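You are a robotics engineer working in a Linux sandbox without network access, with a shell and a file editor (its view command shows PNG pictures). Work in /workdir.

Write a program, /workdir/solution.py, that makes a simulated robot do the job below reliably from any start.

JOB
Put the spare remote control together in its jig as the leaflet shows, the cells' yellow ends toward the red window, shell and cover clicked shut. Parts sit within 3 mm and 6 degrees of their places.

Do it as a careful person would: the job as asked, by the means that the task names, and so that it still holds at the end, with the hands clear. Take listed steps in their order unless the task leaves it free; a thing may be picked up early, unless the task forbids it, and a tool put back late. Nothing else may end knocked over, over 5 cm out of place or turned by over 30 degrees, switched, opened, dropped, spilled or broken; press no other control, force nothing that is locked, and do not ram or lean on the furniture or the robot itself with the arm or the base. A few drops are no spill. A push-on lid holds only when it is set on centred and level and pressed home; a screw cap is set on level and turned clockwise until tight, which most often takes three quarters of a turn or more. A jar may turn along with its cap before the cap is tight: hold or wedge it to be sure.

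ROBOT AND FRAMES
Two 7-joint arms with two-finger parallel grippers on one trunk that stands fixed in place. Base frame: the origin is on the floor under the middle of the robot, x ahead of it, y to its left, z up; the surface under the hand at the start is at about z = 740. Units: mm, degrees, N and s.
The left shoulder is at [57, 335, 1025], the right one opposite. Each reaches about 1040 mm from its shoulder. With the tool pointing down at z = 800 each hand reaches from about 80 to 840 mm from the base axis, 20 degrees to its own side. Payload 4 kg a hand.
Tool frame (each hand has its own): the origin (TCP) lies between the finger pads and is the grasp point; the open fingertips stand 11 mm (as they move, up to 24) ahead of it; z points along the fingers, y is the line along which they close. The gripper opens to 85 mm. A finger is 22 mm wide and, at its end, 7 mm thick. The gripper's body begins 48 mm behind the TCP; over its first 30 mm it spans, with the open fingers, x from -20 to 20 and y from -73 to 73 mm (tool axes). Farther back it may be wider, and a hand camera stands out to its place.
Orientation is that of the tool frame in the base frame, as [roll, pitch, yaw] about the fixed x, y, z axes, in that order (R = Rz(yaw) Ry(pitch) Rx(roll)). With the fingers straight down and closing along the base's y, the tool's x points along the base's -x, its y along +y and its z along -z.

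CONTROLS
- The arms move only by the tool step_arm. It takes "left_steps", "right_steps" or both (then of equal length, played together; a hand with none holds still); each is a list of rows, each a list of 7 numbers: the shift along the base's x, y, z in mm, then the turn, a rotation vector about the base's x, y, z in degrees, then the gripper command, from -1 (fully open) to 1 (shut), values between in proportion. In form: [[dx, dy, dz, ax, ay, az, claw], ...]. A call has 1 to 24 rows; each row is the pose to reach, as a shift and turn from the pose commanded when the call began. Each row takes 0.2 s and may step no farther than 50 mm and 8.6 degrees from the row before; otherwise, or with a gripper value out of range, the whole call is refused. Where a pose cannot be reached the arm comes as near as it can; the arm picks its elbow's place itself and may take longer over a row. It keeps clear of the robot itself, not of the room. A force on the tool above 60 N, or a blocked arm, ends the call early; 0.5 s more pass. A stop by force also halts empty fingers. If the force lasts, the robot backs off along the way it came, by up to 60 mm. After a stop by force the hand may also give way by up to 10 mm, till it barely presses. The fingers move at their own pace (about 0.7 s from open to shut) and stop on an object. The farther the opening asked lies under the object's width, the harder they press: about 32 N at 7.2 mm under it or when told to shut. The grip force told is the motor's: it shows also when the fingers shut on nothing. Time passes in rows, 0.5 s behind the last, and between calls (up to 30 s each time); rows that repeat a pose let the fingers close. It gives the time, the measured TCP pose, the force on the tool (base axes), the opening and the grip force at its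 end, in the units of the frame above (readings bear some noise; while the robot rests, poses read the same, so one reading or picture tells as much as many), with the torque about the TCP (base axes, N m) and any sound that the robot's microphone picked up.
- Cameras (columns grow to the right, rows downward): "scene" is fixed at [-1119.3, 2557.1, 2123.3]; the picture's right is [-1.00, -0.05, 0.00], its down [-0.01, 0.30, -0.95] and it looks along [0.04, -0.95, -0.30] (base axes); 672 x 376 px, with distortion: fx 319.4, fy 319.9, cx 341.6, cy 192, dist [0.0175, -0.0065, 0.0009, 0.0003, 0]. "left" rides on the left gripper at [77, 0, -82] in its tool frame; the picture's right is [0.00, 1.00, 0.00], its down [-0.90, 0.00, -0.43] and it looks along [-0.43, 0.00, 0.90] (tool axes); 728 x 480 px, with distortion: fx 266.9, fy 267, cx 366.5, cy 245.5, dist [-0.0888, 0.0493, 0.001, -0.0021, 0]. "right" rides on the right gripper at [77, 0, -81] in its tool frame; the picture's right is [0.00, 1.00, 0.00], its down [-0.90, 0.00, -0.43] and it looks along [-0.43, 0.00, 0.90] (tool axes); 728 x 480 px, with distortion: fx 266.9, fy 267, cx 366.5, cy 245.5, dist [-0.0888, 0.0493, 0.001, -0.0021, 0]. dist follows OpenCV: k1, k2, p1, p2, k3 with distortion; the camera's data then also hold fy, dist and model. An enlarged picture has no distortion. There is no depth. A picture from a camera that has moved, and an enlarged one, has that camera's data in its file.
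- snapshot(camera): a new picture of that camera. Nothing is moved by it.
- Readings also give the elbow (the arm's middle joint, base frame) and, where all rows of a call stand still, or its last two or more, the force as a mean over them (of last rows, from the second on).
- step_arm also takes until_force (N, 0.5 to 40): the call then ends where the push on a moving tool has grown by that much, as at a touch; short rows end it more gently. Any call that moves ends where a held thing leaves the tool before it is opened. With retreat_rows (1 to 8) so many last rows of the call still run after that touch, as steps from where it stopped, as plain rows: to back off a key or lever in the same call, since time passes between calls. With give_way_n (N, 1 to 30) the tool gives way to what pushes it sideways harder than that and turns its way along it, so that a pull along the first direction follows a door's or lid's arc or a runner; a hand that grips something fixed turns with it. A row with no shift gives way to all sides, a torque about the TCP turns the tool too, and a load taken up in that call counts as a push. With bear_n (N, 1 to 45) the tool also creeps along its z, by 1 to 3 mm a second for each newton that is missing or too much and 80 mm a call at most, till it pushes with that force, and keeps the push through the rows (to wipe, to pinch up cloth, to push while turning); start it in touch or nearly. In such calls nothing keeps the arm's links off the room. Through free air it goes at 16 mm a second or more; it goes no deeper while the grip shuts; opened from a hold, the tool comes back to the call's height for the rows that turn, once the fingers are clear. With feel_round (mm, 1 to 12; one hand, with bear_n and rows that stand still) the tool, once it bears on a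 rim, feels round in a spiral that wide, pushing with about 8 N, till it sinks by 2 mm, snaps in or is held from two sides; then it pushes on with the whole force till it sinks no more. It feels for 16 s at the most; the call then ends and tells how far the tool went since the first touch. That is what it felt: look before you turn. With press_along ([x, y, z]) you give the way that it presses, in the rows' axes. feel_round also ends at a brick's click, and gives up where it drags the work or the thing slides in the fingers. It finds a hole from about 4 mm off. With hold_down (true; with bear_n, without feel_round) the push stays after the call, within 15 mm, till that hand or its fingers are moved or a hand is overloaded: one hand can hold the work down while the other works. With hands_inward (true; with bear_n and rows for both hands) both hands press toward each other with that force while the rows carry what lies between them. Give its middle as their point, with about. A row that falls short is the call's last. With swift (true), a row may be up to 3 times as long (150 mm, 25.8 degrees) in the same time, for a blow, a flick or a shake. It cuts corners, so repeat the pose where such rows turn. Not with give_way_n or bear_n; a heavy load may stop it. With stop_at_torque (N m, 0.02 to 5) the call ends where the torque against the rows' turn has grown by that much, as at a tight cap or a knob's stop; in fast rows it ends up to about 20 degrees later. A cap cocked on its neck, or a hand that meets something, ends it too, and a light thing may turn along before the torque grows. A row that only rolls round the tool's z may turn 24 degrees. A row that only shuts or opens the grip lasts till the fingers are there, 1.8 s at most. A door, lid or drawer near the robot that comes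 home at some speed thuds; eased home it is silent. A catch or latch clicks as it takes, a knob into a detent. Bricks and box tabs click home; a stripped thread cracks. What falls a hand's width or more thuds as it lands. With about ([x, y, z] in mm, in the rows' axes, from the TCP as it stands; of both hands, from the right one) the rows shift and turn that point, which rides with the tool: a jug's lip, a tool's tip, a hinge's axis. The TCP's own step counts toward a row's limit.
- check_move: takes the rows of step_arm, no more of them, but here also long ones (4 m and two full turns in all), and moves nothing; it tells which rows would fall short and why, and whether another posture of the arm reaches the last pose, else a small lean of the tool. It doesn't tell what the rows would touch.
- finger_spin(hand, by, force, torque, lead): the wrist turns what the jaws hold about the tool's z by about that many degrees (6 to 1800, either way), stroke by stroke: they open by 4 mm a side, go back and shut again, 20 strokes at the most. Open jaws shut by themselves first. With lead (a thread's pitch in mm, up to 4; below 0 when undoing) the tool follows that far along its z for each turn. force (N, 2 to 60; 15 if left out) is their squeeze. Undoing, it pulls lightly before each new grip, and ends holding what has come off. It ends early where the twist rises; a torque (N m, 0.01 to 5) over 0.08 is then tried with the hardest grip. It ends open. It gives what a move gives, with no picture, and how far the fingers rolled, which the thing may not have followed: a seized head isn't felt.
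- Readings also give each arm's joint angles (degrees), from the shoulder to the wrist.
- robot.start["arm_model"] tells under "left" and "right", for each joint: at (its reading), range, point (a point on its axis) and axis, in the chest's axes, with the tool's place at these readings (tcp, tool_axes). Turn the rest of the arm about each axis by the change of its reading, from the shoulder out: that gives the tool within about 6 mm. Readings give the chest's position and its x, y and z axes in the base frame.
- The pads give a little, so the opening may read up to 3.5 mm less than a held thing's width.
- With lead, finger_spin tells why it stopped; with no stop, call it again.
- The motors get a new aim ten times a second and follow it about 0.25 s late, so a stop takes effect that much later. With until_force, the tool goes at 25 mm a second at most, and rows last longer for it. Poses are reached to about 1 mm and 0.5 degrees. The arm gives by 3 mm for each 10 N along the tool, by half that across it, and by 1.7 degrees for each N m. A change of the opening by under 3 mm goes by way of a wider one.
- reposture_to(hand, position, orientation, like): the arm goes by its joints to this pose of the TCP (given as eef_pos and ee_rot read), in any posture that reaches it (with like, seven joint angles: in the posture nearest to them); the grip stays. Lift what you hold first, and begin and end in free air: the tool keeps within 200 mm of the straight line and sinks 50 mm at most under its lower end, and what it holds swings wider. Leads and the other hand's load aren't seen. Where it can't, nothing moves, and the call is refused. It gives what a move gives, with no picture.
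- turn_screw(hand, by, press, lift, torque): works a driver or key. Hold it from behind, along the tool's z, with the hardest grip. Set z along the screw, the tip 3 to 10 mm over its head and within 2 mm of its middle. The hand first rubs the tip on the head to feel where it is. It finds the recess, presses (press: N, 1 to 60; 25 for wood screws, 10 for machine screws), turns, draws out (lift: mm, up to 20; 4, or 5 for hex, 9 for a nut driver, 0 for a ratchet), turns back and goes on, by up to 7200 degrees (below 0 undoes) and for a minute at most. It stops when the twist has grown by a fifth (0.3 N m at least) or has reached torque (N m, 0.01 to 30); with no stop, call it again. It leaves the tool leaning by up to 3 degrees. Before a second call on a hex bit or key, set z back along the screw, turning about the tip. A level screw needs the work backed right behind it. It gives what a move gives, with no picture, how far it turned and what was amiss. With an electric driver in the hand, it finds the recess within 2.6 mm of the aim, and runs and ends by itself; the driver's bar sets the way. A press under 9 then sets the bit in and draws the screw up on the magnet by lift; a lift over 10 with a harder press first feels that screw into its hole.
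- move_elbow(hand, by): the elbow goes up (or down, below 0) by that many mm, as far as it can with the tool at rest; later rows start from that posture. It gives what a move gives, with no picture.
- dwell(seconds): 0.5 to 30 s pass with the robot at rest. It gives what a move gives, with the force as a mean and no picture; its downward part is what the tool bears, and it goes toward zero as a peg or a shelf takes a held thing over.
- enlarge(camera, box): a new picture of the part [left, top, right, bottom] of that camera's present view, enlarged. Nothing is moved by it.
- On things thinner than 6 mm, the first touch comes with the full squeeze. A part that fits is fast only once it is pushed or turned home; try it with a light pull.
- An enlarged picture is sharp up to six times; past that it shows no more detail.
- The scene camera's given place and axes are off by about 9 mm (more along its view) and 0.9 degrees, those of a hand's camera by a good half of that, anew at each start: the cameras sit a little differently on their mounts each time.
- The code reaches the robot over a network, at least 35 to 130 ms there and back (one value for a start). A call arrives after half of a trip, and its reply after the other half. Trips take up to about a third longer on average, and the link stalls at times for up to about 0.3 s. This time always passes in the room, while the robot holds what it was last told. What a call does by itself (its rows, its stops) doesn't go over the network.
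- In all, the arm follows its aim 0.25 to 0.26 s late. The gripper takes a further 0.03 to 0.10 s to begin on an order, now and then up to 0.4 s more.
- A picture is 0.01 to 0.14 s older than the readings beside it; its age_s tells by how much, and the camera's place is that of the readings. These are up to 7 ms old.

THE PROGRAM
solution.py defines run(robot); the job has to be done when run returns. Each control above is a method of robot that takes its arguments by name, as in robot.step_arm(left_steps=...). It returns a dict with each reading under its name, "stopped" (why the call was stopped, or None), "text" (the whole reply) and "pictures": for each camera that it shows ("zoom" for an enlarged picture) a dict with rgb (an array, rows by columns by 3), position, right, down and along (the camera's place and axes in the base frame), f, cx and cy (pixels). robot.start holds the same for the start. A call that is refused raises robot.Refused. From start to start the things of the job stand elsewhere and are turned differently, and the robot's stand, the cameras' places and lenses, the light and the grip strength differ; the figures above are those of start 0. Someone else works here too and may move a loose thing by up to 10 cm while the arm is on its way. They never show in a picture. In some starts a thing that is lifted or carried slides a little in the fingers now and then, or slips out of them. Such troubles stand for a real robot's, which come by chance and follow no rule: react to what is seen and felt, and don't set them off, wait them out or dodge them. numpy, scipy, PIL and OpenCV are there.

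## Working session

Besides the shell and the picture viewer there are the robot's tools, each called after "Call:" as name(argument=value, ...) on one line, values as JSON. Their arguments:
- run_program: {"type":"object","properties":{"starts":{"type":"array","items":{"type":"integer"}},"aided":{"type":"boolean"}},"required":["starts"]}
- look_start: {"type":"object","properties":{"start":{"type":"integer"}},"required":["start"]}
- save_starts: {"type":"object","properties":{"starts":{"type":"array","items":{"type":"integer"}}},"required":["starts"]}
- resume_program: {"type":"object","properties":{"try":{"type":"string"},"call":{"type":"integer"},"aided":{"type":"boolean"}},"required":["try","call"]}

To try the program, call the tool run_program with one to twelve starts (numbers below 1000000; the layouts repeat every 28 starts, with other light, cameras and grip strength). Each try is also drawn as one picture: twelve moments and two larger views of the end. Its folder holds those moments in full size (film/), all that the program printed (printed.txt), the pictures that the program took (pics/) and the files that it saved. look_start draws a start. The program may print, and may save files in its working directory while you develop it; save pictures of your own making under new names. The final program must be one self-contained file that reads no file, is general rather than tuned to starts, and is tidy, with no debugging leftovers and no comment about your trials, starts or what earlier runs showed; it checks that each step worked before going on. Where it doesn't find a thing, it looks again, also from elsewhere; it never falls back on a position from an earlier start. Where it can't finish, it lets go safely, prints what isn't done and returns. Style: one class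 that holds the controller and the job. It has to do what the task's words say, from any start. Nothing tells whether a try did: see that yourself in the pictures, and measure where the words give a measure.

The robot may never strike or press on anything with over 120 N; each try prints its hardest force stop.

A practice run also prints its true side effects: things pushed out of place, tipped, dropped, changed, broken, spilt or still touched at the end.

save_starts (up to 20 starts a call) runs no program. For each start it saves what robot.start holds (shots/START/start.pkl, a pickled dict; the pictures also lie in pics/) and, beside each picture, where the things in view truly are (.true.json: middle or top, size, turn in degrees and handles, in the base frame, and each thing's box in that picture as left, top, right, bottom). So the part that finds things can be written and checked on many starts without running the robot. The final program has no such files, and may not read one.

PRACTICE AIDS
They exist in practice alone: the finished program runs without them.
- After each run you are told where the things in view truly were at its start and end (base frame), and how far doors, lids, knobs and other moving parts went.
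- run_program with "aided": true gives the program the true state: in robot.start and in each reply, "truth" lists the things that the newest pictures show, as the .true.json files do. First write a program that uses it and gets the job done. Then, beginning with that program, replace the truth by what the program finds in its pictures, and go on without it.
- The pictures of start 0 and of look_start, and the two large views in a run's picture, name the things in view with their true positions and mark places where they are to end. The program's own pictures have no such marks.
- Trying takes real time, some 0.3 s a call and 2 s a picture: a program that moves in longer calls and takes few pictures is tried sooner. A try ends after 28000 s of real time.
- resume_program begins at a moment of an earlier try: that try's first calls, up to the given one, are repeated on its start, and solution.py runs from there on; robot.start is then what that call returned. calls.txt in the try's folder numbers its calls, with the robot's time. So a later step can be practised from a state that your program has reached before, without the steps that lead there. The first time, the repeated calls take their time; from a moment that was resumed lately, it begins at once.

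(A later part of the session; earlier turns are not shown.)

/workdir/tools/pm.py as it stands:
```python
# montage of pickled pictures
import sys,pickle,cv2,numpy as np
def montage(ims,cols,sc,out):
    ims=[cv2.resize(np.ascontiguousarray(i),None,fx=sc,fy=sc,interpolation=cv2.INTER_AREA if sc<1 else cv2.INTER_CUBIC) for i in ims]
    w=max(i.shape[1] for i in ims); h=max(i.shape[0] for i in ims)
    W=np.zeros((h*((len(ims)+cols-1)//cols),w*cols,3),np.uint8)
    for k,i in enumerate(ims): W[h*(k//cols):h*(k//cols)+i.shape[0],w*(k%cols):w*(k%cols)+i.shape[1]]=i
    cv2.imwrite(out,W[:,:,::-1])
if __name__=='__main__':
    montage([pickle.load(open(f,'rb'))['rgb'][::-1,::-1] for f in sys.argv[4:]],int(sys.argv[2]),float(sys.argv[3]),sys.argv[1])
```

```bash
cd /workdir; cat src/e_look.py; cat src/d_see.py
```

```text
    # ------------------------------------------------------------------ looking about

    def note_bench(self, picture):
        """Notes how far to the right and to the left this picture shows the bench."""
        x, middle, _ = picture.tool[:3, 3]
        for y in np.arange(middle - 500, middle + 500, 5):
            pixels = self.project(picture, spread(x - 100, x + 150, y, y, self.table))
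            column, row = np.clip(pixels, 0, np.array(picture.image.shape[1::-1]) - 1).astype(int).T
            if np.mean(self.colour(picture, "wood")[row, column] * self.colour(picture, "open")[row, column]) > 0.3:
                self.bench = min(self.bench[0], y), max(self.bench[1], y)

    def sweep(self, hand, x, ys, yaw):
        """Pictures of the bench from above."""
        pictures = []
        for y in ys:
            place = (x, max(y, self.bench[0] + 150), self.table + 250)
            self.travel(hand, self.within_reach(hand, frame(place, yaw) @ DOWN))
            pictures.append(self.shoot(hand, box=(0.13, 0.03, 0.87, 0.77)))
            self.note_bench(pictures[-1])
        return pictures

    def things_but(self, name):
        return {other: pose for other, pose in self.things.items() if other != name}

    def obstacles(self, hand, but=None):
        """Poses and boxes of what this hand has to keep clear of."""
        x, y, z = self.rest_pose(HANDS[hand == "left"])[:3, 3]
        room = np.array([(-2e3, 2e3, -2e3, 2e3, 0, self.table), (-2e3, 2e3, -2e3, self.bench[0], 0, 3e3),
                         (x - 300, x + 95, y - 95, y + 95, z - 25, 3e3)])
        return [(np.eye(4), room)] + [(pose, MODELS[name].boxes) for name, pose in self.things_but(but).items()]

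    @staticmethod
    def clearance(points, obstacles):
        """The least distance of these points from the obstacles, below zero if they enter one."""
        least = np.inf
        for pose, boxes in obstacles:
            local = apply(inv(pose), points)
            if (np.maximum(boxes[:, 0::2].min(0) - local.max(0), local.min(0) - boxes[:, 1::2].max(0)) < least).all():
                beyond = np.maximum(boxes[:, 0::2] - local[:, None], local[:, None] - boxes[:, 1::2]).max(2)
                least = min(least, beyond.min())
        return least

    def height_over_support(self, name, pose):
        """How far a part would sink from this pose before it met anything."""
        points, least = apply(pose, MODELS[name].bulk), np.inf
        for place, boxes in self.obstacles(self.active, name):
            local = apply(inv(place), points)[:, None]
            over = (local > boxes[:, 0::2]).all(2) & (local[..., :2] < boxes[:, 1:4:2]).all(2)
            least = (local[..., 2] - boxes[:, 5])[over].min(initial=least)
        return least

    def hand_points(self, gap):
        """Points on the fingers, the gripper, its camera and the wrist."""
        boxes = [*self.finger_boxes(gap)[[2, 5]], (-45, 45, -45, 45, -300, -75), (45, 95, -25, 25, -120, -70)]
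        return np.vstack([spread(*box, step=22) for box in boxes]
                         + [spread(*box, step=6) for box in self.finger_boxes(gap)[[0, 1, 3, 4]]])

    def tip_points(self, opening, width):
        """Points that fill the space through which the fingertips close."""
        tip = self.tip(width)
        return np.vstack([spread(*box, step=2.2) for box in
                          both_boxes([(-11, 11, width / 2, opening / 2 + 7, tip - 2, tip)])])

    def views(self, hand, point, distance, sway=0.0):
        """Tool poses from which the camera can look at a point, leaning outward no more than is needed."""
        out, obstacles = heading(point - self.arm[hand].shoulder), self.obstacles(hand)
        body, poses = self.hand_points(85), []
        for lean in (0, 10, 20, 30, 40):
            for turn in range(0, 360, 20):
                pose = frame(yaw=out, pitch=-lean, roll=sway) @ frame(yaw=turn) @ DOWN
                pose[:3, 3] = point - apply(pose @ self.mount[hand], (0, 0, distance))
                if self.reaches(hand, pose) and self.clearance(apply(pose, body), obstacles) > 12:
                    poses.append(pose)
            if len(poses) >= 12:
                break
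        return poses

    def spread_views(self, hand, point, distance, count, given=(), sway=0.0):
        """So many views that differ most in direction from each other and from the given ones."""
        poses, chosen = self.views(hand, point, distance, sway), list(given)
        for _ in range(min(count, len(poses))):
            def merit(pose):
                rays = [(other @ self.mount[hand])[:3, 2] for other in (pose, *chosen)]
                apart = min([norm(rays[0] - ray) for ray in rays[1:]], default=0)
                return min(apart, 0.6) - 0.5 * max(0, rays[0][2] + 0.85) - abs(
                    self.posture(hand, pose)[0][6] - self.now[hand + "_joint angles"][6]) / 2000
            chosen.append(max(poses, key=merit))
        side = 1 if self.now[hand + "_joint angles"][6] < 0 else -1
        return sorted(chosen[len(given):], key=lambda pose: side * self.posture(hand, pose)[0][6])

    @staticmethod
    def surround(model, pose, margin):
        """The corners of a box round a thing."""
        return apply(pose, model.corners + margin * np.sign(model.corners - model.middle))

    def solve_mount(self, hand, pictures, rough):
        """Works out where a hand's camera really sits from its pictures of the jig, and where the jig is."""
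        sights = []
        for picture in pictures:
            blank = np.zeros(picture.image.shape[:2])
            pose = rough
            for rise in (10, 8, 4):
                pose = self.polish(JIG, pose, [picture], [blank], rise)[1]
            pose = self.fit(JIG, pose, [picture], (5, 5, 5, 1, 1, 3), reaches=(14, 10, 7, 5)).pose
            found = self.fit(JIG, pose, [picture], (3, 3, 3, 1, 1, 1))
            if found.quality > 0.6:
                sights.append((picture, self.project(picture, apply(found.pose, JIG.corners))))
        if len(sights) < 4:
            raise Setback("the jig is not clearly seen")

        def misses(change):
            corners, shift = apply(rough @ twist(change[:6]), JIG.corners), twist(change[6:])
            return np.concatenate([(self.project(picture, corners, self.camera(picture) @ shift) - pixels).ravel()
                                   for picture, pixels in sights] + [change[6:] / MOUNT_DOUBT, change[2:5] * 30])

        change = least_squares(misses, np.zeros(12), loss="cauchy", f_scale=3).x
        self.mount[hand] = self.mount[hand] @ twist(change[6:])
        found = self.fit(JIG, rough @ twist(change[:6]), pictures, (2, 2, 0.01, 0.01, 0.01, 1), MOUNT_DOUBT,
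                         reaches=(5, 4, 3, 2, 2, 2))
        self.mount[hand] = self.mount[hand] @ found.mount
        return found

    def refit(self, name, pictures, pose, doubt, model=None):
        """Fits a part's edges, leaving out those that other things hide."""
        covers = self.obstacles(self.active, name)[1:]
        return self.fit(model or MODELS[name], pose, pictures, np.full(6, doubt), covers=covers)

    def grounded(self, name, pictures, pose):
        """A part that seems nearly level and nearly on its support is taken to be quite so."""
        model, level = attitude(name, pose)
        lean = tilt_of(pose @ inv(model.stance))
        if name in SMALL and lean < 15:    # these are too small to show their lean well
            hover = self.height_over_support(name, level @ model.stance)
            if -3.5 < hover < 7:
                doubt = (2, 2, 0.03, 0.03, 0.03, 2)
                return self.refit(name, pictures, raised(level, -hover), doubt, model).pose @ model.stance
        hover = self.height_over_support(name, pose)
        return raised(pose, -hover if abs(hover) < 1.6 and lean < 2.5 else 0)

    def close_ups(self, name, pose, count=3, distance=160, margin=16):
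        """Pictures of a place from several sides."""
        model = MODELS[name]
        middle = apply(pose, model.middle)
        hand = min(HANDS, key=lambda hand: norm(middle - self.arm[hand].shoulder) - 60 * (hand == self.active))
        self.use(hand)
        self.set_gap(hand, 85, wait=0)
        pictures = []
        for view in self.spread_views(hand, middle, distance, count):
            self.travel(hand, view)
            pictures.append(self.shoot(hand, self.surround(model, pose, margin)))
        return pictures

    def calibrate(self, hand):
        """Looks at the jig from all round."""
        jig, pictures, views = self.things["jig"], [], []
        self.use(hand)
        for x, distance, count in ((0, 180, 3), (-80, 200, 1), (80, 200, 1), (0, 290, 1)):
            for view in self.spread_views(hand, apply(jig, (x, 0, 15)), distance, count, views):
                self.travel(hand, view)
                views.append(view)
                pictures.append(self.shoot(hand, self.surround(JIG, jig, 18)))
        return pictures

    # ------------------------------------------------------------------ seeing

    def shoot(self, hand, points=None, box=(0, 0, 1, 1)):
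        """An enlarged picture from a hand's camera that takes in these points, or this share of its view."""
        lens, tool = self.lens[hand], self.tool(hand)
        size = np.array(lens["rgb"].shape[1::-1], float)
        box = np.tile(size, 2) * box
        if points is not None:
            local = apply(inv(tool @ self.mount[hand]), points)
            rays = local[:, :2] / np.maximum(local[:, 2:], 20)
            pixels = np.clip(rays * lens["f"] + (lens["cx"], lens["cy"]), 0, size)
            half = size * np.clip((np.ptp(pixels, axis=0) / size).max(), 1 / 6, 0.8) / 2
            middle = np.clip((pixels.min(0) + pixels.max(0)) / 2, half, size - half)
            box = np.r_[middle - half, middle + half]
        zoom = self.robot.enlarge(camera=hand, box=box.tolist())["pictures"]["zoom"]
        image = cv2.GaussianBlur(zoom["rgb"].astype(np.float32), (0, 0), 0.8) * self.balance[hand]
        return SimpleNamespace(hand=hand, tool=tool, gap=self.gap(hand), image=image, maps={},
                               f=zoom["f"], centre=np.array([zoom["cx"], zoom["cy"]]))

    @staticmethod
    def white_balance(image):
        """Gains for red, green and blue that give the mats their true colour."""
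        red, green, blue = image.reshape(-1, 3).T + 2.0
        mat = (blue > 1.8 * red) & (blue > 60) & (blue < 240)
        if mat.sum() < 500:
            return np.ones(3, np.float32)
        return np.float32([0.59 * np.median(green[mat] / red[mat]), 1, 1.39 * np.median(green[mat] / blue[mat])])

    def camera(self, picture):
        return picture.tool @ self.mount[picture.hand]

    def project(self, picture, points, camera=None):
        local = apply(inv(self.camera(picture) if camera is None else camera), points)
        return local[..., :2] / np.maximum(local[..., 2:], 5) * picture.f + picture.centre

    def unproject(self, picture, pixels, height):
        camera = self.camera(picture)
        rays = np.c_[(pixels - picture.centre) / picture.f, np.ones(len(pixels))] @ camera[:3, :3].T
        return camera[:3, 3] + rays * (height - camera[2, 3]) / np.minimum(rays[:, 2:], -0.05)

    def covered(self, picture, pose, boxes, margin=0.0):
        """The part of a picture that these boxes cover."""
        mask = np.zeros(picture.image.shape[:2], np.uint8)
        for corners in corners_of(np.array(boxes) + np.tile((-margin, margin), 3)):
            pixels = self.project(picture, apply(pose, corners))
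            cv2.fillConvexPoly(mask, cv2.convexHull(np.clip(pixels, -2e4, 2e4).astype(np.int32)), 1)
        return mask > 0

    def finger_boxes(self, gap):
        inner, tip = gap / 2, self.tip(gap)
        return np.array(both_boxes([(-11, 11, inner, inner + 7, tip - 37.5, tip),
                                    (-8, 8, inner, inner + 13, tip - 45, tip - 8),
                                    (-20, 20, min(inner, 10), inner + 31, -75, tip - 40)]))

    def colour(self, picture, name):
        """A map of how far each pixel has this colour."""
        if name not in picture.maps:
            logs = np.log(picture.image + 2)
            warmth, pink = logs[..., 0] - logs[..., 2], logs[..., 0] + logs[..., 2] - 2 * logs[..., 1]
            if name == "open":
                shade = ~self.covered(picture, picture.tool, self.finger_boxes(picture.gap), 2.5)
                shade[[0, -1]] = shade[:, [0, -1]] = False
            elif name == "light":
                shade = logs.mean(2)
            elif name == "busy":
                shade = np.clip(2 * self.blurred(picture, abs(self.edges(picture)), 1.5) - 0.1, 0, 1)
            elif name == "plain":
                shade = 1 - self.colour(picture, "busy")
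            elif name == "brass":    # it mirrors the ground, and only adds its own tint
                tint = warmth - pink - self.ground(picture, warmth - pink)
                shade = np.clip(np.minimum(tint / 0.5 - 0.3, -pink / 0.1 - 1.2), 0, 1)
            elif name == "steel":    # greyer than the ground, or brighter if that is grey too
                ground, light = abs(self.ground(picture, warmth)), logs.mean(2) - 3.5
                excess = np.where(ground > 0.3, ground - abs(warmth), (light - self.ground(picture, light)) / 3)
                shade = np.clip(excess / 0.1 - 0.5, 0, 1) * np.clip(pink / 0.1 + 3.5, 0, 1)
            else:
                low, high, least, most = COLOURS[name]
                inside = np.min([warmth - low, high - warmth, pink - least, most - pink], axis=0)
                shade = np.clip(0.5 + inside / 0.12, 0, 1)
            picture.maps[name] = shade.astype(np.float32)
        return picture.maps[name]

    def pixel_size(self, picture):
        return (self.camera(picture)[2, 3] - self.table) / picture.f

    def ground(self, picture, shade):
        """A map without its small things: the usual value within some 17 mm of each pixel."""
        scale = min(1, self.pixel_size(picture))
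        small = cv2.resize(shade, None, fx=scale, fy=scale, interpolation=cv2.INTER_AREA)
        usual = cv2.medianBlur(np.clip((small + 2) * 60, 0, 255).astype(np.uint8), 35)
        return cv2.resize(usual / 60 - 2, shade.shape[::-1])

    @staticmethod
    def edges(picture):
        """A picture's edges, each as a complex number of twice its direction."""
        if "edges" not in picture.maps:
            level = cv2.blur(picture.image.mean(2), (7, 7))[..., None] + 25
            across, down = [cv2.Sobel(picture.image, cv2.CV_32F, *way) / (4 * level) for way in ((1, 0), (0, 1))]
            edges = ((across + 1j * down) ** 2).sum(2) + 1e-9
            thin = cv2.Canny(np.int16(1000 * across), np.int16(1000 * down), 20, 30, L2gradient=True) > 0
            picture.maps["edges"] = edges * thin * np.clip((abs(edges) ** 0.5 - 0.03) / 0.1, 0, 1) / abs(edges)
        return picture.maps["edges"]

    def blurred(self, picture, lines, blur):
< truncated lines 268-312 >
...trast += weight * total / np.where(count > 0, count, np.nan)
            else:
                missing = np.maximum(0, (0.8 if weight > 0 else 0.2) * len(points) - count)
                score += weight * (total + missing * (weight < 0)) / (count + missing)
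        return score + 0.3 * np.tanh(np.nan_to_num(contrast))

    def edge_agreement(self, model, poses, pictures, blanks, blur, count=120):
        """The share of a thing's edges that these pictures show, for each pose."""
        every, total, seen = len(model.points) // count + 1, 0, 0
        for picture, blank in zip(pictures, blanks):
            local = inv(self.camera(picture)) @ poses
            points = placed(local, model.points[::every])
            ways = placed(local, model.ways[::every]) - local[:, None, :3, 3]
            rays = points[..., :2] / np.maximum(points[..., 2:], 5)
            ways = (ways[..., :2] - rays * ways[..., 2:]) @ (1, 1j) + 1e-9
            limit = np.array(blank.shape[::-1]) - 1
            x, y = np.clip(rays * picture.f + picture.centre + 0.5, 0, limit).astype(int).transpose(2, 0, 1)
            match = np.clip(-(self.edge_map(picture, blur)[y, x] * ways.conj() / ways).real, -0.2, 0.9)
            shown = self.colour(picture, "open")[y, x] * self.trust(picture, poses)
            total, seen = total + (match * shown * (blank[y, x] < np.inf)).sum(1), seen + shown.sum(1)
        return total / np.maximum(seen, 0.8 * len(model.points[::every]))

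    def polish(self, model, pose, pictures, blanks, rise=0.0):
        """Improves a rough pose by trying out ever smaller changes."""
        random = np.random.default_rng(0)
        reach = 1 / model.size
        sizes = np.array([4, 4, 4, 3, 4, 3 + 250 * reach]) * (1, 1, *[not model.level] * 3, 1)
        sizes[2:5] *= 1 if len(pictures) > 1 else 0.3
        sizes[2:4] = sizes[2] + rise, sizes[3] * (not model.round)
        for _ in range(10):
            steps = random.normal(size=(120, 6)) * sizes
            steps[0] = 0
            poses = pose @ twists(steps)
            scores = self.agreement(model, poses, pictures, blanks, True)
            lean = np.degrees(np.arccos(np.minimum(poses[:, 2, 2], 1)))
            best = np.argsort(1e-4 * lean ** 2 - scores)[:12]
            pose = pose @ twist(steps[best].mean(0))
            sizes = 0.5 * sizes + 0.5 * np.sqrt((steps[best] ** 2).mean(0))
        return self.agreement(model, pose[None], pictures, blanks, True)[0], pose

    def guesses(self, model, picture, blank, heights, near, radius):
        """Poses of a thing that agree with one picture: level ones, or those in which it rests on these heights."""
        colour, _, points = model.patches[0]
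        anchor = points[norm(points - points.mean(0), axis=1).argmin()]
        rows, columns = np.nonzero(self.colour(picture, colour) * self.colour(picture, "open") * (blank < np.inf) > 0.5)
        bases = np.maximum(self.table + model.base, blank[rows, columns, None] - model.low[2])
        seeds = self.unproject(picture, np.c_[columns, rows], bases + anchor[2])
        seeds = seeds[(norm(seeds - self.camera(picture)[:3, 3], axis=1) < 520)
                      & (seeds[:, 1] > self.bench[0]) & (seeds[:, 1] < self.bench[1] - 80)
                      & (norm(seeds[:, :2] - near[:2], axis=1) < radius + norm(anchor))]
        seeds = seeds[np.unique(np.round(seeds[:, :2] / min(2 + model.size / 35, 7)) @ (1, 1e4), return_index=True)[1]]
        if not len(seeds):
            return []
        yaws = np.arange(0, 360, np.clip(900 / model.size, 3, 12))
        turns = np.array([frame(yaw=yaw) @ frame(-anchor) for yaw in yaws])
        poses = np.tile(turns, (len(seeds), 1, 1))
        poses[:, :3, 3] += np.repeat(seeds, len(turns), axis=0)
        if heights is not None:
            poses = np.vstack([self.rested(model, some, heights) for some in batches(poses)])
        scores = self.likeness(model, poses, [picture], [blank], None, 3.0, 25)
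        poses = poses[np.argsort(-scores)[:min(5000, (scores > 0.2).sum())]]
        return list(distinct(model, poses, 4 + model.size / 15, 400))

    def likeness(self, model, poses, pictures, blanks, heights, blur, count):
        """How well colours, edges and heights agree with each pose, going by about so many points."""
        patches = [(colour, weight, points[::len(points) // count + 1]) for colour, weight, points in model.patches]
        sparse = SimpleNamespace(level=model.level, patches=patches)
        return np.concatenate([self.agreement(sparse, some, pictures, blanks) / 2 - self.unrest(model, some, heights)
                               + self.edge_agreement(model, some, pictures, blanks, blur, 2 * count)
                               for some in batches(poses)])

    def height_map(self, others):
        """A function that gives the height of the bench, or of these things on it, at some points."""
        corner, grid = np.array([0, -1000]), np.full((2000, 1500), self.table, np.float32)
        tops = [apply(pose, corners[[1, 3, 7, 5]])
                for name, pose in others.items() for corners in corners_of(MODELS[name].boxes)]
        for top in sorted(tops, key=lambda top: top[:, 2].mean()):
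            cv2.fillConvexPoly(grid, np.int32(top[:, :2] - corner + 0.5), top[:, 2].mean())
        return lambda points: grid.T[tuple(np.clip(points[..., :2] - corner + 0.5, 0, (1499, 1999)).astype(int).T)].T

    @staticmethod
    def rested(model, poses, heights):
        """These level poses, each tipped and moved up or down till the thing lies as low as it can."""
        half = (model.high - model.low)[:2] / 2 - 1
        spots = spread(-half[0], half[0], -half[1], half[1], 0, step=5)[:, :2]
        poses = poses @ frame(np.r_[model.middle[:2], model.low[2]])
        ground, slopes = heights(placed(poses, np.pad(spots, ((0, 0), (0, 1))))), np.zeros((len(poses), 2))
        for rise in 8 * 0.8 ** np.arange(16):
            first = spots[(ground - slopes @ spots.T).argmax(1)] / half
            slopes += rise * first / (half + 5) / (0.3 + (first ** 2).sum(1, keepdims=True))
        poses[:, 2, 3] = (ground - slopes @ spots.T).max(1)
        tips = np.c_[np.zeros((len(poses), 3)), 60 * slopes[:, ::-1].clip(-0.9, 0.9) * (1, -1), np.zeros(len(poses))]
        return poses @ twists(tips) @ frame(-np.r_[model.middle[:2], model.low[2]])

    @staticmethod
    def unrest(model, poses, heights):
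        """A penalty for poses that lean, hover over these heights or sink into them."""
        leaning = np.interp(np.degrees(np.arccos(poses[:, 2, 2].clip(-1, 1))), (0, 10, 44, 70), (0, 0.06, 0.06, 1))
        if heights is None:
            return leaning
        points = placed(poses, model.bulk[::len(model.bulk) // 150 + 1])
        gaps = points[..., 2] - heights(points)
        return leaning + np.minimum(0.2, np.clip(-gaps - 1, 0, 3).mean(1) / 3 + np.maximum(0, gaps.min(1) - 2) / 30)

    def climb(self, model, poses, pictures, blanks, heights, count, radius):
        """Lets each pose take the best of some random steps, again and again, while the worse ones drop out."""
        random = np.random.default_rng(0)
        tipping = 0 if model.level else 0.4 if heights is None else 1
        swing = np.degrees(2 / (model.high - model.low + 15)[[1, 0, 0]])
        sizes = np.r_[1, 1, not model.level, swing * (tipping * (not model.round), tipping, 1)]
        apart = np.clip(max(model.size / 12, radius / 8), 6, 22)
        for size, keep in zip((0, 4, 4, 3, 3, 3, 2, 2, 1.5, 1, 1), (300, 200, 150, 100, 60, 40, 30, 20, 15, 0, 0)):
            steps = random.normal(size=(len(poses), 2500 // len(poses) + 1, 6)) * sizes * size
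            steps *= random.random(steps.shape) < 0.6
            steps[:, 0] = 0
            trials = poses[:, None] @ twists(steps)
            scores = self.likeness(model, np.vstack(trials), pictures, blanks, heights, 3.0 if keep > 30 else 1.5, 50)
            scores = scores.reshape(len(poses), -1)
            poses = trials[np.arange(len(poses)), scores.argmax(1)][np.argsort(-scores.max(1))]
            poses = distinct(model, poses, apart, max(keep, count))
        return poses

    def blank(self, picture, others, beneath):
        """A map of the height up to which other things explain each pixel: any, unless they may lie beneath."""
        tops = np.zeros(picture.image.shape[:2])
        for name, pose in others.items():
            for box, corners in zip(MODELS[name].boxes, corners_of(MODELS[name].boxes)):
                mask = self.covered(picture, pose, [box], 1.5)
                tops[mask] = np.maximum(tops[mask], apply(pose, corners)[:, 2].max() if name in beneath else np.inf)
        return tops

    def search(self, name, pictures, others, near=np.zeros(3), radius=np.inf, count=3, dropped=False):
        """The likeliest places of a thing in these pictures, the best first.

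        The other things are blanked out. A dropped part may lie on top of them, or have fallen over.
        """
        heights = self.height_map(others) if dropped else None
        others = {other: pose for other, pose in others.items() if name in MATS or other not in MATS}
        alike = {other: pose for other, pose in others.items() if name in GREY + MATS or other not in GREY}
        beneath = [other for other in others if dropped and other != "leaflet" and MODELS[other] is not MODELS[name]]
        blanks = [self.blank(picture, alike, beneath) for picture in pictures]
        covers, finds = [(pose, MODELS[other].boxes) for other, pose in others.items()], []
        for model in [MODELS[name]] + FALLEN.get(name, []) * dropped:
            poses = [guess for picture, blank in zip(pictures, blanks)
                     for guess in self.guesses(model, picture, blank, heights, near, radius)]
            for pose in self.climb(model, np.array(poses), pictures, blanks, heights, count, radius) if poses else ():
                find = max((self.measure(model, pose @ frame(yaw=turn), pictures, blanks, covers, heights)
                            for turn in model.turns), key=lambda find: find.score)
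                finds.append(find)
        return sorted(finds, key=lambda find: -find.score)

    def measure(self, model, pose, pictures, blanks, covers, heights):
        """Brings a rough pose to fit the edges, and scores it by these and by the colours."""
        doubt = np.array([3.0, 3, *[0.03 if model.level else 3] * 3, 3])
        doubt[3] *= 0.01 if model.round else 1
        find = self.fit(model, pose, pictures, doubt, covers=covers)
        colours = self.agreement(model, find.pose[None], pictures, blanks, True)[0]
        score = (colours + find.quality) / 2 - self.unrest(model, find.pose[None], heights)[0]
        return SimpleNamespace(pose=find.pose @ model.stance, score=score, colours=colours, quality=find.quality)

    def edges_in_view(self, model, pose, picture, camera, covers):
        """The model's edge points that the picture shows, where they should be, and their directions there."""
        turn = self.facing(model, pose, camera[:3, 3])
        local, ways = apply(turn, model.points), model.ways @ turn[:3, :3].T
        points = apply(pose, local)
        pixels = self.project(picture, points, camera)
        seen = ((pixels > 4) & (pixels < np.array(picture.image.shape[1::-1]) - 5)).all(1)
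        solids = [(picture.tool, self.finger_boxes(picture.gap), 1.0)] + [(p, b, -0.25) for p, b in covers]
        for place, boxes, margin in solids + [(pose, model.boxes, -0.25)] * (not model.round):
            seen &= ~crossed(boxes, apply(inv(place), points), apply(inv(place), camera[:3, 3]), margin)
        ways = self.project(picture, apply(pose, local + 0.1 * ways), camera) - pixels
        return local[seen], pixels[seen], ways[seen] / (norm(ways[seen], axis=1, keepdims=True) + 1e-9)

    def find_edges(self, picture, pixels, ways, reach, tint=None):
        """Seeks an edge across each direction. Gives the normals, the places found and their weights."""
        normals = ways[:, ::-1] * (1, -1)
        steps = np.arange(-int(2 * reach) - 4, int(2 * reach) + 5) / 2
        lines = (pixels[:, None] + steps[:, None] * normals[:, None]).astype(np.float32)
        image = np.dstack([40 * cv2.blur(self.colour(picture, tint), (3, 3))] * 2) if tint else picture.image
        shades = np.mean([cv2.remap(image, lines + (aside * ways[:, None]).astype(np.float32), None,
                                    cv2.INTER_LINEAR, borderMode=cv2.BORDER_REPLICATE) for aside in (-2, 0, 2)], 0)
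        slope = norm(shades[:, 4:] - shades[:, :-4], axis=2) / (shades.mean((1, 2))[:, None] + 25)
        before, at, after, steps = slope[:, :-2], slope[:, 1:-1], slope[:, 2:], steps[3:-3]
        merit = ((at > before) & (at >= after)) * np.minimum(at, 0.35) * np.exp(-(steps / reach) ** 2)
        best = np.arange(len(pixels)), merit.argmax(1)
        offset = steps[best[1]] + (before - after)[best] / (4 * np.minimum((before - 2 * at + after)[best], -1e-9))
        weights = np.clip((at[best] - 0.03) / 0.12, 0, 1) * (merit[best] > 0)
        return normals, pixels + normals * np.where(weights > 0, offset, 0)[:, None], weights

    def fit(self, model, pose, pictures, doubt=(5,) * 6, mount_doubt=(1e-4,) * 6, covers=(),
            reaches=(10, 7, 5, 4, 3, 2.5, 2)):
        """Fits a thing's edges to the pictures, and the camera's mount as far as that is in doubt."""
        change, stiffness = np.zeros(12), 1 / np.r_[doubt, mount_doubt] ** 2

        def misses(change):
            place, shift = pose @ twist(change[:6]), twist(change[6:])
            return np.concatenate([((self.project(picture, apply(place, local), self.camera(picture) @ shift)
                                     - found) * normals).sum(1) for picture, local, normals, found, _ in marks])

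        for reach in reaches:
            marks = []
            for picture in pictures:
                camera = self.camera(picture) @ twist(change[6:])
                local, pixels, ways = self.edges_in_view(model, pose @ twist(change[:6]), picture, camera, covers)
                if len(local):
                    marks.append((picture, local, *self.find_edges(picture, pixels, ways, reach, model.tint)))
            if not marks:
                return SimpleNamespace(pose=pose, mount=np.eye(4), quality=0.0)
            strength, miss, step = np.concatenate([mark[4] for mark in marks]), misses(change), np.zeros(12)
            slopes = np.column_stack([(misses(change + 0.01 * unit) - miss) / 0.01 for unit in np.eye(12)])
            for _ in range(5):
                weighted = slopes.T * strength / (4 + (8 * (miss + slopes @ step) / reach) ** 2)
                step = -np.linalg.solve(weighted @ slopes + np.diag(stiffness), weighted @ miss + stiffness * change)
            change += step
        return SimpleNamespace(pose=pose @ twist(change[:6]), mount=twist(change[6:]),
                               quality=np.mean(strength * (abs(misses(change)) < 1.2)))
```

```bash
cd /workdir; cat runs/036_start142/printed.txt; head -5 runs/036_start142/calls.txt; wc -l runs/036_start142/calls.txt; sed -n 520,575p runs/036_start142/calls.txt | cut -c1-200; for s in 140 141 143 144 145 146; do echo == $s; cat runs/036_start$s/printed.txt; done
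```

```text
Setback with the board: it slipped from the fingers
Setback with the back shell: the back shell is not where it was
Setback with the first cell: the first cell does not go into its place
Setback with the first cell: it does not sit right
Setback with the first cell: the fingers missed the first cell
Setback with the cover: it slipped from the fingers
Setback with the cover: the cover does not go into its place
Setback with the cover: it does not sit right
The remote control is assembled.
1 0.1 s enlarge
2 3.9 s reposture_to
3 15.4 s reposture_to
4 18.0 s step_arm
5 18.1 s enlarge
861 runs/036_start142/calls.txt
520 1111.0 s step_arm
521 1112.3 s step_arm
522 1113.8 s step_arm
523 1115.7 s step_arm
524 1117.3 s step_arm
525 1118.4 s step_arm
526 1120.0 s step_arm
527 1121.3 s step_arm
528 1121.5 s enlarge
529 1127.4 s reposture_to
530 1128.2 s step_arm
531 1128.4 s enlarge
532 1134.4 s reposture_to
533 1135.2 s step_arm
534 1135.4 s enlarge
535 1140.6 s reposture_to
536 1142.0 s step_arm
537 1146.3 s step_arm
538 1147.5 s step_arm
539 1149.0 s step_arm
540 1149.1 s enlarge
541 1155.1 s reposture_to
542 1156.0 s step_arm
543 1156.2 s enlarge
544 1159.9 s step_arm
545 1162.2 s reposture_to
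546 1165.5 s step_arm
547 1165.7 s enlarge
548 1171.6 s reposture_to
549 1172.6 s step_arm
550 1172.7 s enlarge
551 1178.7 s reposture_to
552 1179.5 s step_arm
553 1179.7 s enlarge
554 1193.5 s reposture_to
555 1194.9 s step_arm
556 1195.1 s enlarge
557 1197.6 s step_arm
558 1198.8 s step_arm
559 1200.7 s step_arm
560 1202.5 s step_arm
561 1204.0 s step_arm
562 1204.2 s enlarge
563 1209.4 s step_arm
564 1209.5 s enlarge
565 1210.4 s step_arm
566 1213.2 s step_arm
567 1214.8 s step_arm
568 1216.3 s step_arm
569 1222.0 s reposture_to
570 1223.0 s step_arm
571 1223.2 s enlarge
572 1229.2 s reposture_to
573 1230.1 s step_arm
574 1230.2 s enlarge
575 1236.2 s reposture_to
== 140
The remote control is assembled.
== 141
Setback with the spring: it does not sit right
Setback with the spring: the fingers missed the spring
The remote control is assembled.
== 143
The remote control is assembled.
== 144
The remote control is assembled.
== 145
Setback with the spring: it does not sit right
Setback with the spring: the fingers missed the spring
The remote control is assembled.
== 146
The remote control is assembled.
```

```bash
cd /workdir; cat tools/dev.py; ls runs/036_start142/pics | grep zoom.png | tr '\n' ' '; ls tmp/*.py | tail -20; cat src/c_motion.py
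```

```text
"""offline helpers that use the final-style sources"""
import sys,glob,pickle,json,os
sys.path.insert(0,'/workdir/tools')
from pm import montage
for f in sorted(glob.glob('/workdir/src/[a-h]_*.py')): pass
_src=''.join(open(f).read() for f in sorted(glob.glob('/workdir/src/[a-h]_*.py')))
open('/workdir/tmp/_all.py','w').write(_src)
exec(compile(_src,'/workdir/tmp/_all.py','exec'))
np.set_printoptions(precision=2,suppress=True,linewidth=200)
def load(f): return pickle.load(open(f,'rb'))
def pics_of(f): return [SimpleNamespace(**dict(d,maps={},image=(d['image'] if d['image'].ndim==3 else cv2.imdecode(d['image'],1)).astype(np.float32))) for d in load(f)]
def truths(s):
    th={}
    for c in ('scene','left','right'):
        for t in json.load(open(f'/workdir/shots/{s%28}/pics/000_{c}.true.json'))['things']:
            th[(t['name'],tuple(t['centre']))]=t
    return [t for k,t in sorted(th.items())]
def offline(s):
    return RemoteAssembly(SimpleNamespace(start=load(f'/workdir/shots/{s%28}/start.pkl')))
def ortho(p,C,x0,x1,y0,y1,z,s=1):
    X,Y=np.meshgrid(np.arange(x1,x0,-1/s),np.arange(y1,y0,-1/s),indexing='ij')
    L=apply(inv(C),np.stack([X,Y,X*0+z],-1))
    uv=(L[...,:2]/np.maximum(L[...,2:],1)*p.f+p.centre).astype(np.float32)
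    return cv2.remap(p.image,uv,None,cv2.INTER_LINEAR)

exec(open('/workdir/src/dev0.py').read())
def show(T): return f"{T[:3,3]} ypr {Rotation.from_matrix(T[:3,:3]).as_euler('ZYX',degrees=True)}"
def setup(s,run='011',cal=True):
    D=f'/workdir/runs/{run}_start{s}/'; c=offline(s); c.mount=load(D+'mount.pkl'); c.D=D
    for h in HANDS: c.balance[h]=c.white_balance(np.vstack([p.image.reshape(-1,3) for p in pics_of(D+'survey.pkl') if p.hand==h]))
    if cal: c.mount,c.jig=load(D+'cal.pkl')
    def pics(n):
        if not os.path.exists(D+n+'.pkl'): return []
        P=pics_of(D+n+'.pkl')
        if run=='011':
            for p in P: p.image=p.image*c.balance[p.hand]
        return P
    c.pics=pics
    return c
def draw(c,m,T,p,gamma=.6,covers=()):
    im=(255*np.clip(p.image/np.percentile(p.image,99.5),0,1)**gamma).astype(np.uint8).copy()
    for u in c.edges_in_view(m,T,p,c.camera(p),covers)[1]: cv2.circle(im,(int(u[0]*16),int(u[1]*16)),16,(255,0,255),-1,cv2.LINE_AA,4)
    return im
S11=(0,3,4,5,9,12,16,20,21,22,26,27)
ALL=[('011',s) for s in (0,3,5,9,20,21,22,26,27)]+[('012',s) for s in (1,4,10,12,16,19,23)]
def rect(c,p,T,xr,yr,z,s,gamma=0.6,grid=10,axes=(0,1,2),flatten=False):
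    xs=np.arange(xr[0],xr[1],1/s); ys=np.arange(yr[1],yr[0],-1/s)
    X,Y=np.meshgrid(xs,ys); P=np.zeros(X.shape+(3,)); P[...,axes[0]]=X; P[...,axes[1]]=Y; P[...,axes[2]]=z
    im=cv2.remap(p.image.astype(np.float32),c.project(p,apply(T,P)).astype(np.float32),None,cv2.INTER_CUBIC)
    if flatten: im=im/(cv2.GaussianBlur(im.mean(2),(0,0),8*s)[...,None]+5)
    im=(255*np.clip(im/np.percentile(im,99),0,1)**gamma).astype(np.uint8)
    for x in range(int(np.ceil(xr[0])),int(xr[1])+1):
        u=min(int(round((x-xr[0])*s)),im.shape[1]-1)
        if x%grid==0: cv2.putText(im,str(x),(u-8,22),0,0.35,(255,255,0)); im[::6,u]=(255,255,0)
        if s>=6: im[:8 if x%5==0 else 4,u]=(255,0,0)
    for y in range(int(np.ceil(yr[0])),int(yr[1])+1):
        v=min(int(round((yr[1]-y)*s)),im.shape[0]-1)
        if y%grid==0: cv2.putText(im,str(y),(10,v+4),0,0.35,(255,255,0)); im[v,::6]=(255,255,0)
        if s>=6: im[v,:8 if y%5==0 else 4]=(255,0,0)
    return im
def report(m,cases,R=4,minlen=4):
    """cases: (c,T,pics); per-line offsets"""
    rows={}
    ids=np.concatenate([[i]*max(1,int(norm(np.subtract(b,a))/2.5)) for i,(a,b) in enumerate(m.lines)])
    for c,T,pics in cases:
        for p in pics:
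            C=c.camera(p); X,uv,t=c.edges_in_view(m,T,p,C,())
            if len(X)==0: continue
            F=c.facing(m,T,C[:3,3]); idx=norm(apply(inv(F),X)[:,None]-m.points,axis=2).argmin(1)
            n,q,w=c.find_edges(p,uv,t,R); off=((q-uv)*n).sum(1)
            J=np.stack([((c.project(p,apply(T,X+F[:3,:3]@e*.01))-uv)*n).sum(1)/.01 for e in np.eye(3)],1)
            for a,b,o,d in zip(ids[idx],J,off,w): rows.setdefault(a,[]).append(np.r_[b,o,d])
    for a in sorted(rows):
        l=np.array(m.lines[a],float)
        if norm(l[1]-l[0])<minlen: continue
        A=np.array(rows[a]); J,o,w0=A[:,:3],A[:,3],A[:,4]; d=np.zeros(3)
        for k in range(8):
            w=w0/(1+((o-J@d)/(1 if k>1 else 3))**2); d=np.linalg.solve((J.T*w)@J+np.eye(3)*3,(J.T*w)@o)
        print('  ',' '.join(f'{u:g}' if u==v else f'{u:g}..{v:g}' for u,v in l.T.round(1)),'->',d.round(1),'n',len(o),'w %.1f'%w.mean())
001_zoom.png 006_zoom.png 008_zoom.png 011_zoom.png 016_zoom.png 018_zoom.png 020_zoom.png 023_zoom.png 027_zoom.png 031_zoom.png 034_zoom.png 038_zoom.png 042_zoom.png 047_zoom.png 052_zoom.png 057_zoom.png 060_zoom.png 063_zoom.png 067_zoom.png 072_zoom.png 078_zoom.png 082_zoom.png 085_zoom.png 089_zoom.png 098_zoom.png 100_zoom.png 108_zoom.png 111_zoom.png 115_zoom.png 118_zoom.png 122_zoom.png 126_zoom.png 132_zoom.png 134_zoom.png 155_zoom.png 158_zoom.png 162_zoom.png 165_zoom.png 168_zoom.png 172_zoom.png 178_zoom.png 185_zoom.png 189_zoom.png 193_zoom.png 195_zoom.png 198_zoom.png 201_zoom.png 205_zoom.png 213_zoom.png 215_zoom.png 228_zoom.png 232_zoom.png 237_zoom.png 240_zoom.png 244_zoom.png 247_zoom.png 253_zoom.png 255_zoom.png 272_zoom.png 276_zoom.png 279_zoom.png 282_zoom.png 285_zoom.png 287_zoom.png 291_zoom.png 294_zoom.png 297_zoom.png 302_zoom.png 306_zoom.png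 309_zoom.png 316_zoom.png 320_zoom.png 322_zoom.png 329_zoom.png 333_zoom.png 353_zoom.png 356_zoom.png 360_zoom.png 363_zoom.png 366_zoom.png 371_zoom.png 378_zoom.png 382_zoom.png 394_zoom.png 398_zoom.png 402_zoom.png 406_zoom.png 409_zoom.png 412_zoom.png 415_zoom.png 423_zoom.png 427_zoom.png 456_zoom.png 500_zoom.png 506_zoom.png 509_zoom.png 512_zoom.png 518_zoom.png 521_zoom.png 524_zoom.png 527_zoom.png 533_zoom.png 535_zoom.png 550_zoom.png 553_zoom.png 557_zoom.png 560_zoom.png 563_zoom.png 566_zoom.png 576_zoom.png 579_zoom.png 582_zoom.png 588_zoom.png 591_zoom.png 595_zoom.png 599_zoom.png 602_zoom.png 605_zoom.png 611_zoom.png 613_zoom.png 620_zoom.png 623_zoom.png 627_zoom.png 632_zoom.png 639_zoom.png 643_zoom.png 656_zoom.png 659_zoom.png 664_zoom.png 667_zoom.png 670_zoom.png 673_zoom.png 680_zoom.png 687_zoom.png 691_zoom.png 695_zoom.png 697_zoom.png 700_zoom.png 703_zoom.png 708_zoom.png 714_zoom.png 716_zoom.png 746_zoom.png 783_zoom.png 790_zoom.png 793_zoom.png 796_zoom.png 801_zoom.png 804_zoom.png 807_zoom.png 815_zoom.png 817_zoom.png 845_zoom.png 848_zoom.png 851_zoom.png 853_zoom.png 856_zoom.png 859_zoom.png 861_zoom.png 864_zoom.png 868_zoom.png 873_zoom.png 880_zoom.png 882_zoom.png 911_zoom.png 914_zoom.png tmp/dr.py
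tmp/e.py
tmp/e1.py
tmp/fl.py
tmp/gr.py
tmp/h.py
tmp/j.py
tmp/lay.py
tmp/ls.py
tmp/ls2.py
tmp/mem.py
tmp/mkr.py
tmp/mv.py
tmp/pl.py
tmp/pr.py
tmp/states.py
tmp/sv.py
tmp/sv2.py
tmp/sv3.py
tmp/t.py
class Setback(Exception):
    """A step did not go as planned and has to be tried again."""


class Slip(Setback):
    """A part has left the fingers."""


class RemoteAssembly:
    """Controls the two arms and does the job."""

    def __init__(self, robot):
        self.robot = robot
        self.now = robot.start
        self.claw = dict.fromkeys(HANDS, -1.0)
        self.aim = {hand: self.tool(hand) for hand in HANDS}    # the poses last commanded
        self.table = TABLE_HEIGHT
        self.lens, self.balance, self.mount, self.arm = {}, {}, {}, {}
        for hand in HANDS:
            picture = robot.start["pictures"][hand]
            camera = frame(picture["position"])
            axes = np.column_stack([picture["right"], picture["down"], picture["along"]])
            camera[:3, :3] = Rotation.from_matrix(axes).as_matrix()
            self.mount[hand] = inv(self.tool(hand)) @ camera
            self.lens[hand], self.balance[hand] = picture, self.white_balance(picture["rgb"])
            model = robot.start["arm_model"][hand]
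            joints = np.array(model["point"])
            self.arm[hand] = SimpleNamespace(
                shoulder=np.r_[joints[0, :2], joints[1, 2]] + robot.start["chest position"],
                upper=norm(joints[3] - joints[1]), fore=norm(joints[5] - joints[3]),
                wrist=norm(model["tcp"] - joints[5]), sense=-np.sign(model["axis"][0][2]))
        self.active = "right"    # the hand at work; the other one is parked
        self.bench = np.inf, -np.inf    # the span of y that the bench is known to cover; a wall may follow
        self.things = {}     # where each thing was last measured
        self.held = None
        self.places = {name: part.seat for name, part in PARTS.items()}    # in the frames of their hosts
        self.fitted = []
        self.suspect = None    # a fitted part that may have been upset, or may be in the way of the next
        self.misses = 0        # failed grips in a row
        self.effort = dict.fromkeys(PARTS, 0)
        self.clicks = 0      # snaps heard, less those heard to come undone

    # ------------------------------------------------------------------ moving

    def tool(self, hand):
        roll, pitch, yaw = self.now[hand + "_ee_rot"]
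        return frame(self.now[hand + "_eef_pos"], yaw, pitch, roll)

    def gap(self, hand):
        return self.now[hand + "_finger_gap"]

    @staticmethod
    def tip(gap):
        """How far the fingertips stand ahead of the TCP at this opening."""
        return np.sqrt(57.15 ** 2 - (gap / 2 - 5.4) ** 2) - 32.6

    def posture(self, hand, pose):
        """Joint angles that reach the pose with the elbow up, and the length the arm has to spare."""
        arm, along = self.arm[hand], pose[:3, 2]
        wrist = pose[:3, 3] - arm.wrist * along - arm.shoulder
        spare = arm.upper + arm.fore - norm(wrist)
        span = np.clip(norm(wrist), abs(arm.upper - arm.fore) + 0.1, arm.upper + arm.fore - 0.1)
        bend = np.arccos((span ** 2 - arm.upper ** 2 - arm.fore ** 2) / (2 * arm.upper * arm.fore))
        lift = np.arccos(wrist[2] / norm(wrist)) - np.arcsin(arm.fore * np.sin(bend) / span)
        out = np.r_[wrist[:2], 0] / norm(wrist[:2])
        forearm = np.sin(lift + bend) * out + np.cos(lift + bend) * UP
        hinge = np.cross(forearm, along)
        return np.array([
            -arm.sense * heading(out), np.degrees(lift), 0, np.degrees(bend),
            arm.sense * angle_about(forearm, np.cross(UP, out), hinge),
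            np.degrees(np.arccos(np.clip(forearm @ along, -1, 1))),
            arm.sense * angle_about(along, -hinge, pose[:3, 1])]), spare

    def reaches(self, hand, *poses):
        for pose in poses:
            angles, spare = self.posture(hand, pose)
            if (spare < 9 or angles[3] > 135 or abs(angles[4]) > 70 or not 14 < angles[5] < 108
                    or abs(angles[6]) > 158):
                return False
        return True

    def strain(self, hand, pose):
        """A cost for poses near full stretch, where the arm is less exact."""
        return (max(0, 45 - self.posture(hand, pose)[1]) / 16) ** 2

    def line(self, hand, start, goal, stride):
        """Poses along a straight line, rolling the way round that the wrist allows."""
        lean = np.cross(start[:3, 2], goal[:3, 2])
        lean *= np.degrees(np.arctan2(norm(lean), start[:3, 2] @ goal[:3, 2])) / (norm(lean) + 1e-12)
        leaned = twist(np.r_[0, 0, 0, lean])[:3, :3] @ start[:3, 0]
        roll = angle_about(goal[:3, 2], leaned, goal[:3, 0])
        wrist_turn = self.posture(hand, goal)[0][6] - self.posture(hand, start)[0][6]
        roll += 360 * round((self.arm[hand].sense * wrist_turn - roll) / 360)
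        shift = goal[:3, 3] - start[:3, 3]
        count = int(max(norm(shift) / stride, np.hypot(roll, norm(lean)) / 8.2)) + 1
        poses = []
        for part in np.arange(1, count + 1) / count:
            pose = twist(np.r_[0, 0, 0, lean * part]) @ start @ frame(yaw=roll * part)
            pose[:3, 3] = start[:3, 3] + shift * part
            poses.append(pose)
        return poses

    def step(self, hand, poses, **options):
        """Plays these poses as rows. Tells whether they were ended by the touch asked for."""
        aim = self.aim[hand]
        rows = [[*(pose - aim)[:3, 3].tolist(), *untwist(pose @ inv(aim))[3:].tolist(), self.claw[hand]]
                for pose in poses]
        return self.heed(hand, poses[-1], self.robot.step_arm(**{hand + "_steps": rows}, **options))

    def heed(self, hand, aim, reply):
        """Takes in the reply to a move. Any stop but a touch that was asked for is a setback."""
        self.now, stopped, held = reply, reply["stopped"], self.held
        self.aim[hand] = self.tool(hand) if stopped else aim
        sounds = " ".join(re.findall(r"heard:(.*)", reply["text"]))
        self.clicks += sounds.count("snap") - sounds.count("pop")
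        if held and self.gap(held.hand) < held.gap - min(3, 0.6 * held.gap):
            pose, self.held = self.tool(held.hand) @ held.pose, None
            self.things[held.name] = raised(pose, -self.height_over_support(held.name, pose))
            raise Slip("it slipped from the fingers")
        if stopped and "as much as was asked" not in stopped:
            raise Setback(stopped)
        return bool(stopped)

    def glide(self, hand, *goals, stride=45.0, **options):
        """Moves through these poses in straight lines. The arm's aim is in whole millimetres."""
        poses = [self.aim[hand]]
        for goal in goals:
            if norm(untwist(inv(poses[-1]) @ goal)) > 2.5 or len(goals) == 1:
                poses += self.line(hand, poses[-1], frame(np.round(goal[:3, 3]) - goal[:3, 3]) @ goal, stride)
        return any(self.step(hand, poses[first:first + 24], **options) for first in range(1, len(poses), 24))

    def repose(self, hand, pose):
        """Goes to the pose by the joints, ending with the elbow up; in parts if it can't be done at once."""
        pose = frame(np.round(pose[:3, 3]) - pose[:3, 3]) @ pose
        orientation = Rotation.from_matrix(pose[:3, :3]).as_euler("xyz", degrees=True)
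        try:
            self.heed(hand, pose, self.robot.reposture_to(
                hand=hand, position=pose[:3, 3].tolist(), orientation=orientation.tolist(),
                like=self.posture(hand, pose)[0].tolist()))
        except self.robot.Refused:
            way = self.line(hand, self.aim[hand], pose, 45)
            self.note('refused', len(way))  #dev
            if len(way) <= 8:
                self.step(hand, way)
            else:
                self.repose(hand, way[len(way) // 2])
                self.repose(hand, pose)

    def set_gap(self, hand, gap, wait=3):
        self.claw[hand] = float(np.clip(1 - gap / 42.5, -1, 1))
        if wait:
            self.step(hand, [self.aim[hand]] * wait)

    def within_reach(self, hand, pose):
        """The pose, drawn in toward the shoulder as far as the arm needs."""
        inward = np.r_[(self.arm[hand].shoulder - pose[:3, 3])[:2], 0]
        while self.posture(hand, pose)[1] < 6:
            pose = frame(2 * inward / norm(inward)) @ pose
        return pose

    def routes(self, hand, start, goal):
        """Ways to a pose, the plainest first. The wrist rolls on the spot between a way's two legs."""
        def rolled(pose, like):
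            turn = self.posture(hand, like)[0][6] - self.posture(hand, pose)[0][6]
            return pose @ frame(yaw=self.arm[hand].sense * turn)

        for height in (0, 78, 95, 140):
            first, last = [self.within_reach(hand, raised(pose, max(0, self.table + height - pose[2, 3])))
                           for pose in (start, goal)]
            if abs(self.posture(hand, start)[0][6] - self.posture(hand, goal)[0][6]) < 35:
                yield [first, last, goal], []
            middle = (first[:3, 3] + last[:3, 3]) / 2
            hub = frame((min(middle[0] - 60, 560), max(middle[1], self.bench[0] + 170), middle[2])) @ DOWN
            for spot in (first, last) + (hub,) * (height > 0):
                yield [first, rolled(spot, first)], [rolled(spot, last), last, goal]

    def room_along(self, hand, poses, body, obstacles):
        """The least clearance on the way through these poses."""
        way = [pose for a, b in zip(poses, poses[1:]) for pose in self.line(hand, a, b, 20)]
        if min(self.posture(hand, pose)[1] for pose in way) < 1:
            return -np.inf
        return min(self.clearance(apply(pose, body), obstacles) for pose in way)

    def travel(self, hand, goal):
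        """Goes to a pose through free air. Long rolls go by the joints, as rows would swing the elbow out."""
        self.use(hand)
        start, obstacles = self.tool(hand), self.obstacles(hand)
        body = self.hand_points(max(self.gap(hand), 42.5 * (1 - self.claw[hand])))
        if self.held:
            body = np.vstack([body, apply(self.held.pose, MODELS[self.held.name].hull)])
        wanted = min(15, *[self.clearance(apply(pose, body), obstacles) - 2 for pose in (start, goal)])
        best, most = None, -np.inf
        for there, on in self.routes(hand, start, goal):
            room = self.room_along(hand, [start] + there + on, body, obstacles)
            if room > most:
                best, most = (there, on), room
            if room >= wanted:
                break
        if most < min(wanted, 2):
            raise Setback("there is no free way for the hand")
        stride = 25 if self.held else 45
        self.glide(hand, *best[0], stride=stride)
        if best[1]:
            self.repose(hand, best[1][0])
            self.glide(hand, *best[1][1:], stride=stride)
        if abs(self.now[hand + "_joint angles"][2]) > 16:
            self.repose(hand, goal)

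    def rest_pose(self, hand):
        x, y, _ = self.arm[hand].shoulder
        return frame((x + 300, max(1.35 * y, self.bench[0] + 130), self.table + 200), -90) @ DOWN

    def use(self, hand):
        """Makes room for this hand by parking the other."""
        if self.active != hand:
            self.park(self.active)
        self.active = hand

    def park(self, hand):
        """Takes the hand back to its side."""
        rest, turn = self.rest_pose(hand), self.now[hand + "_joint angles"][6]
        self.travel(hand, rest @ frame(yaw=self.arm[hand].sense * (turn - self.posture(hand, rest)[0][6])))
```

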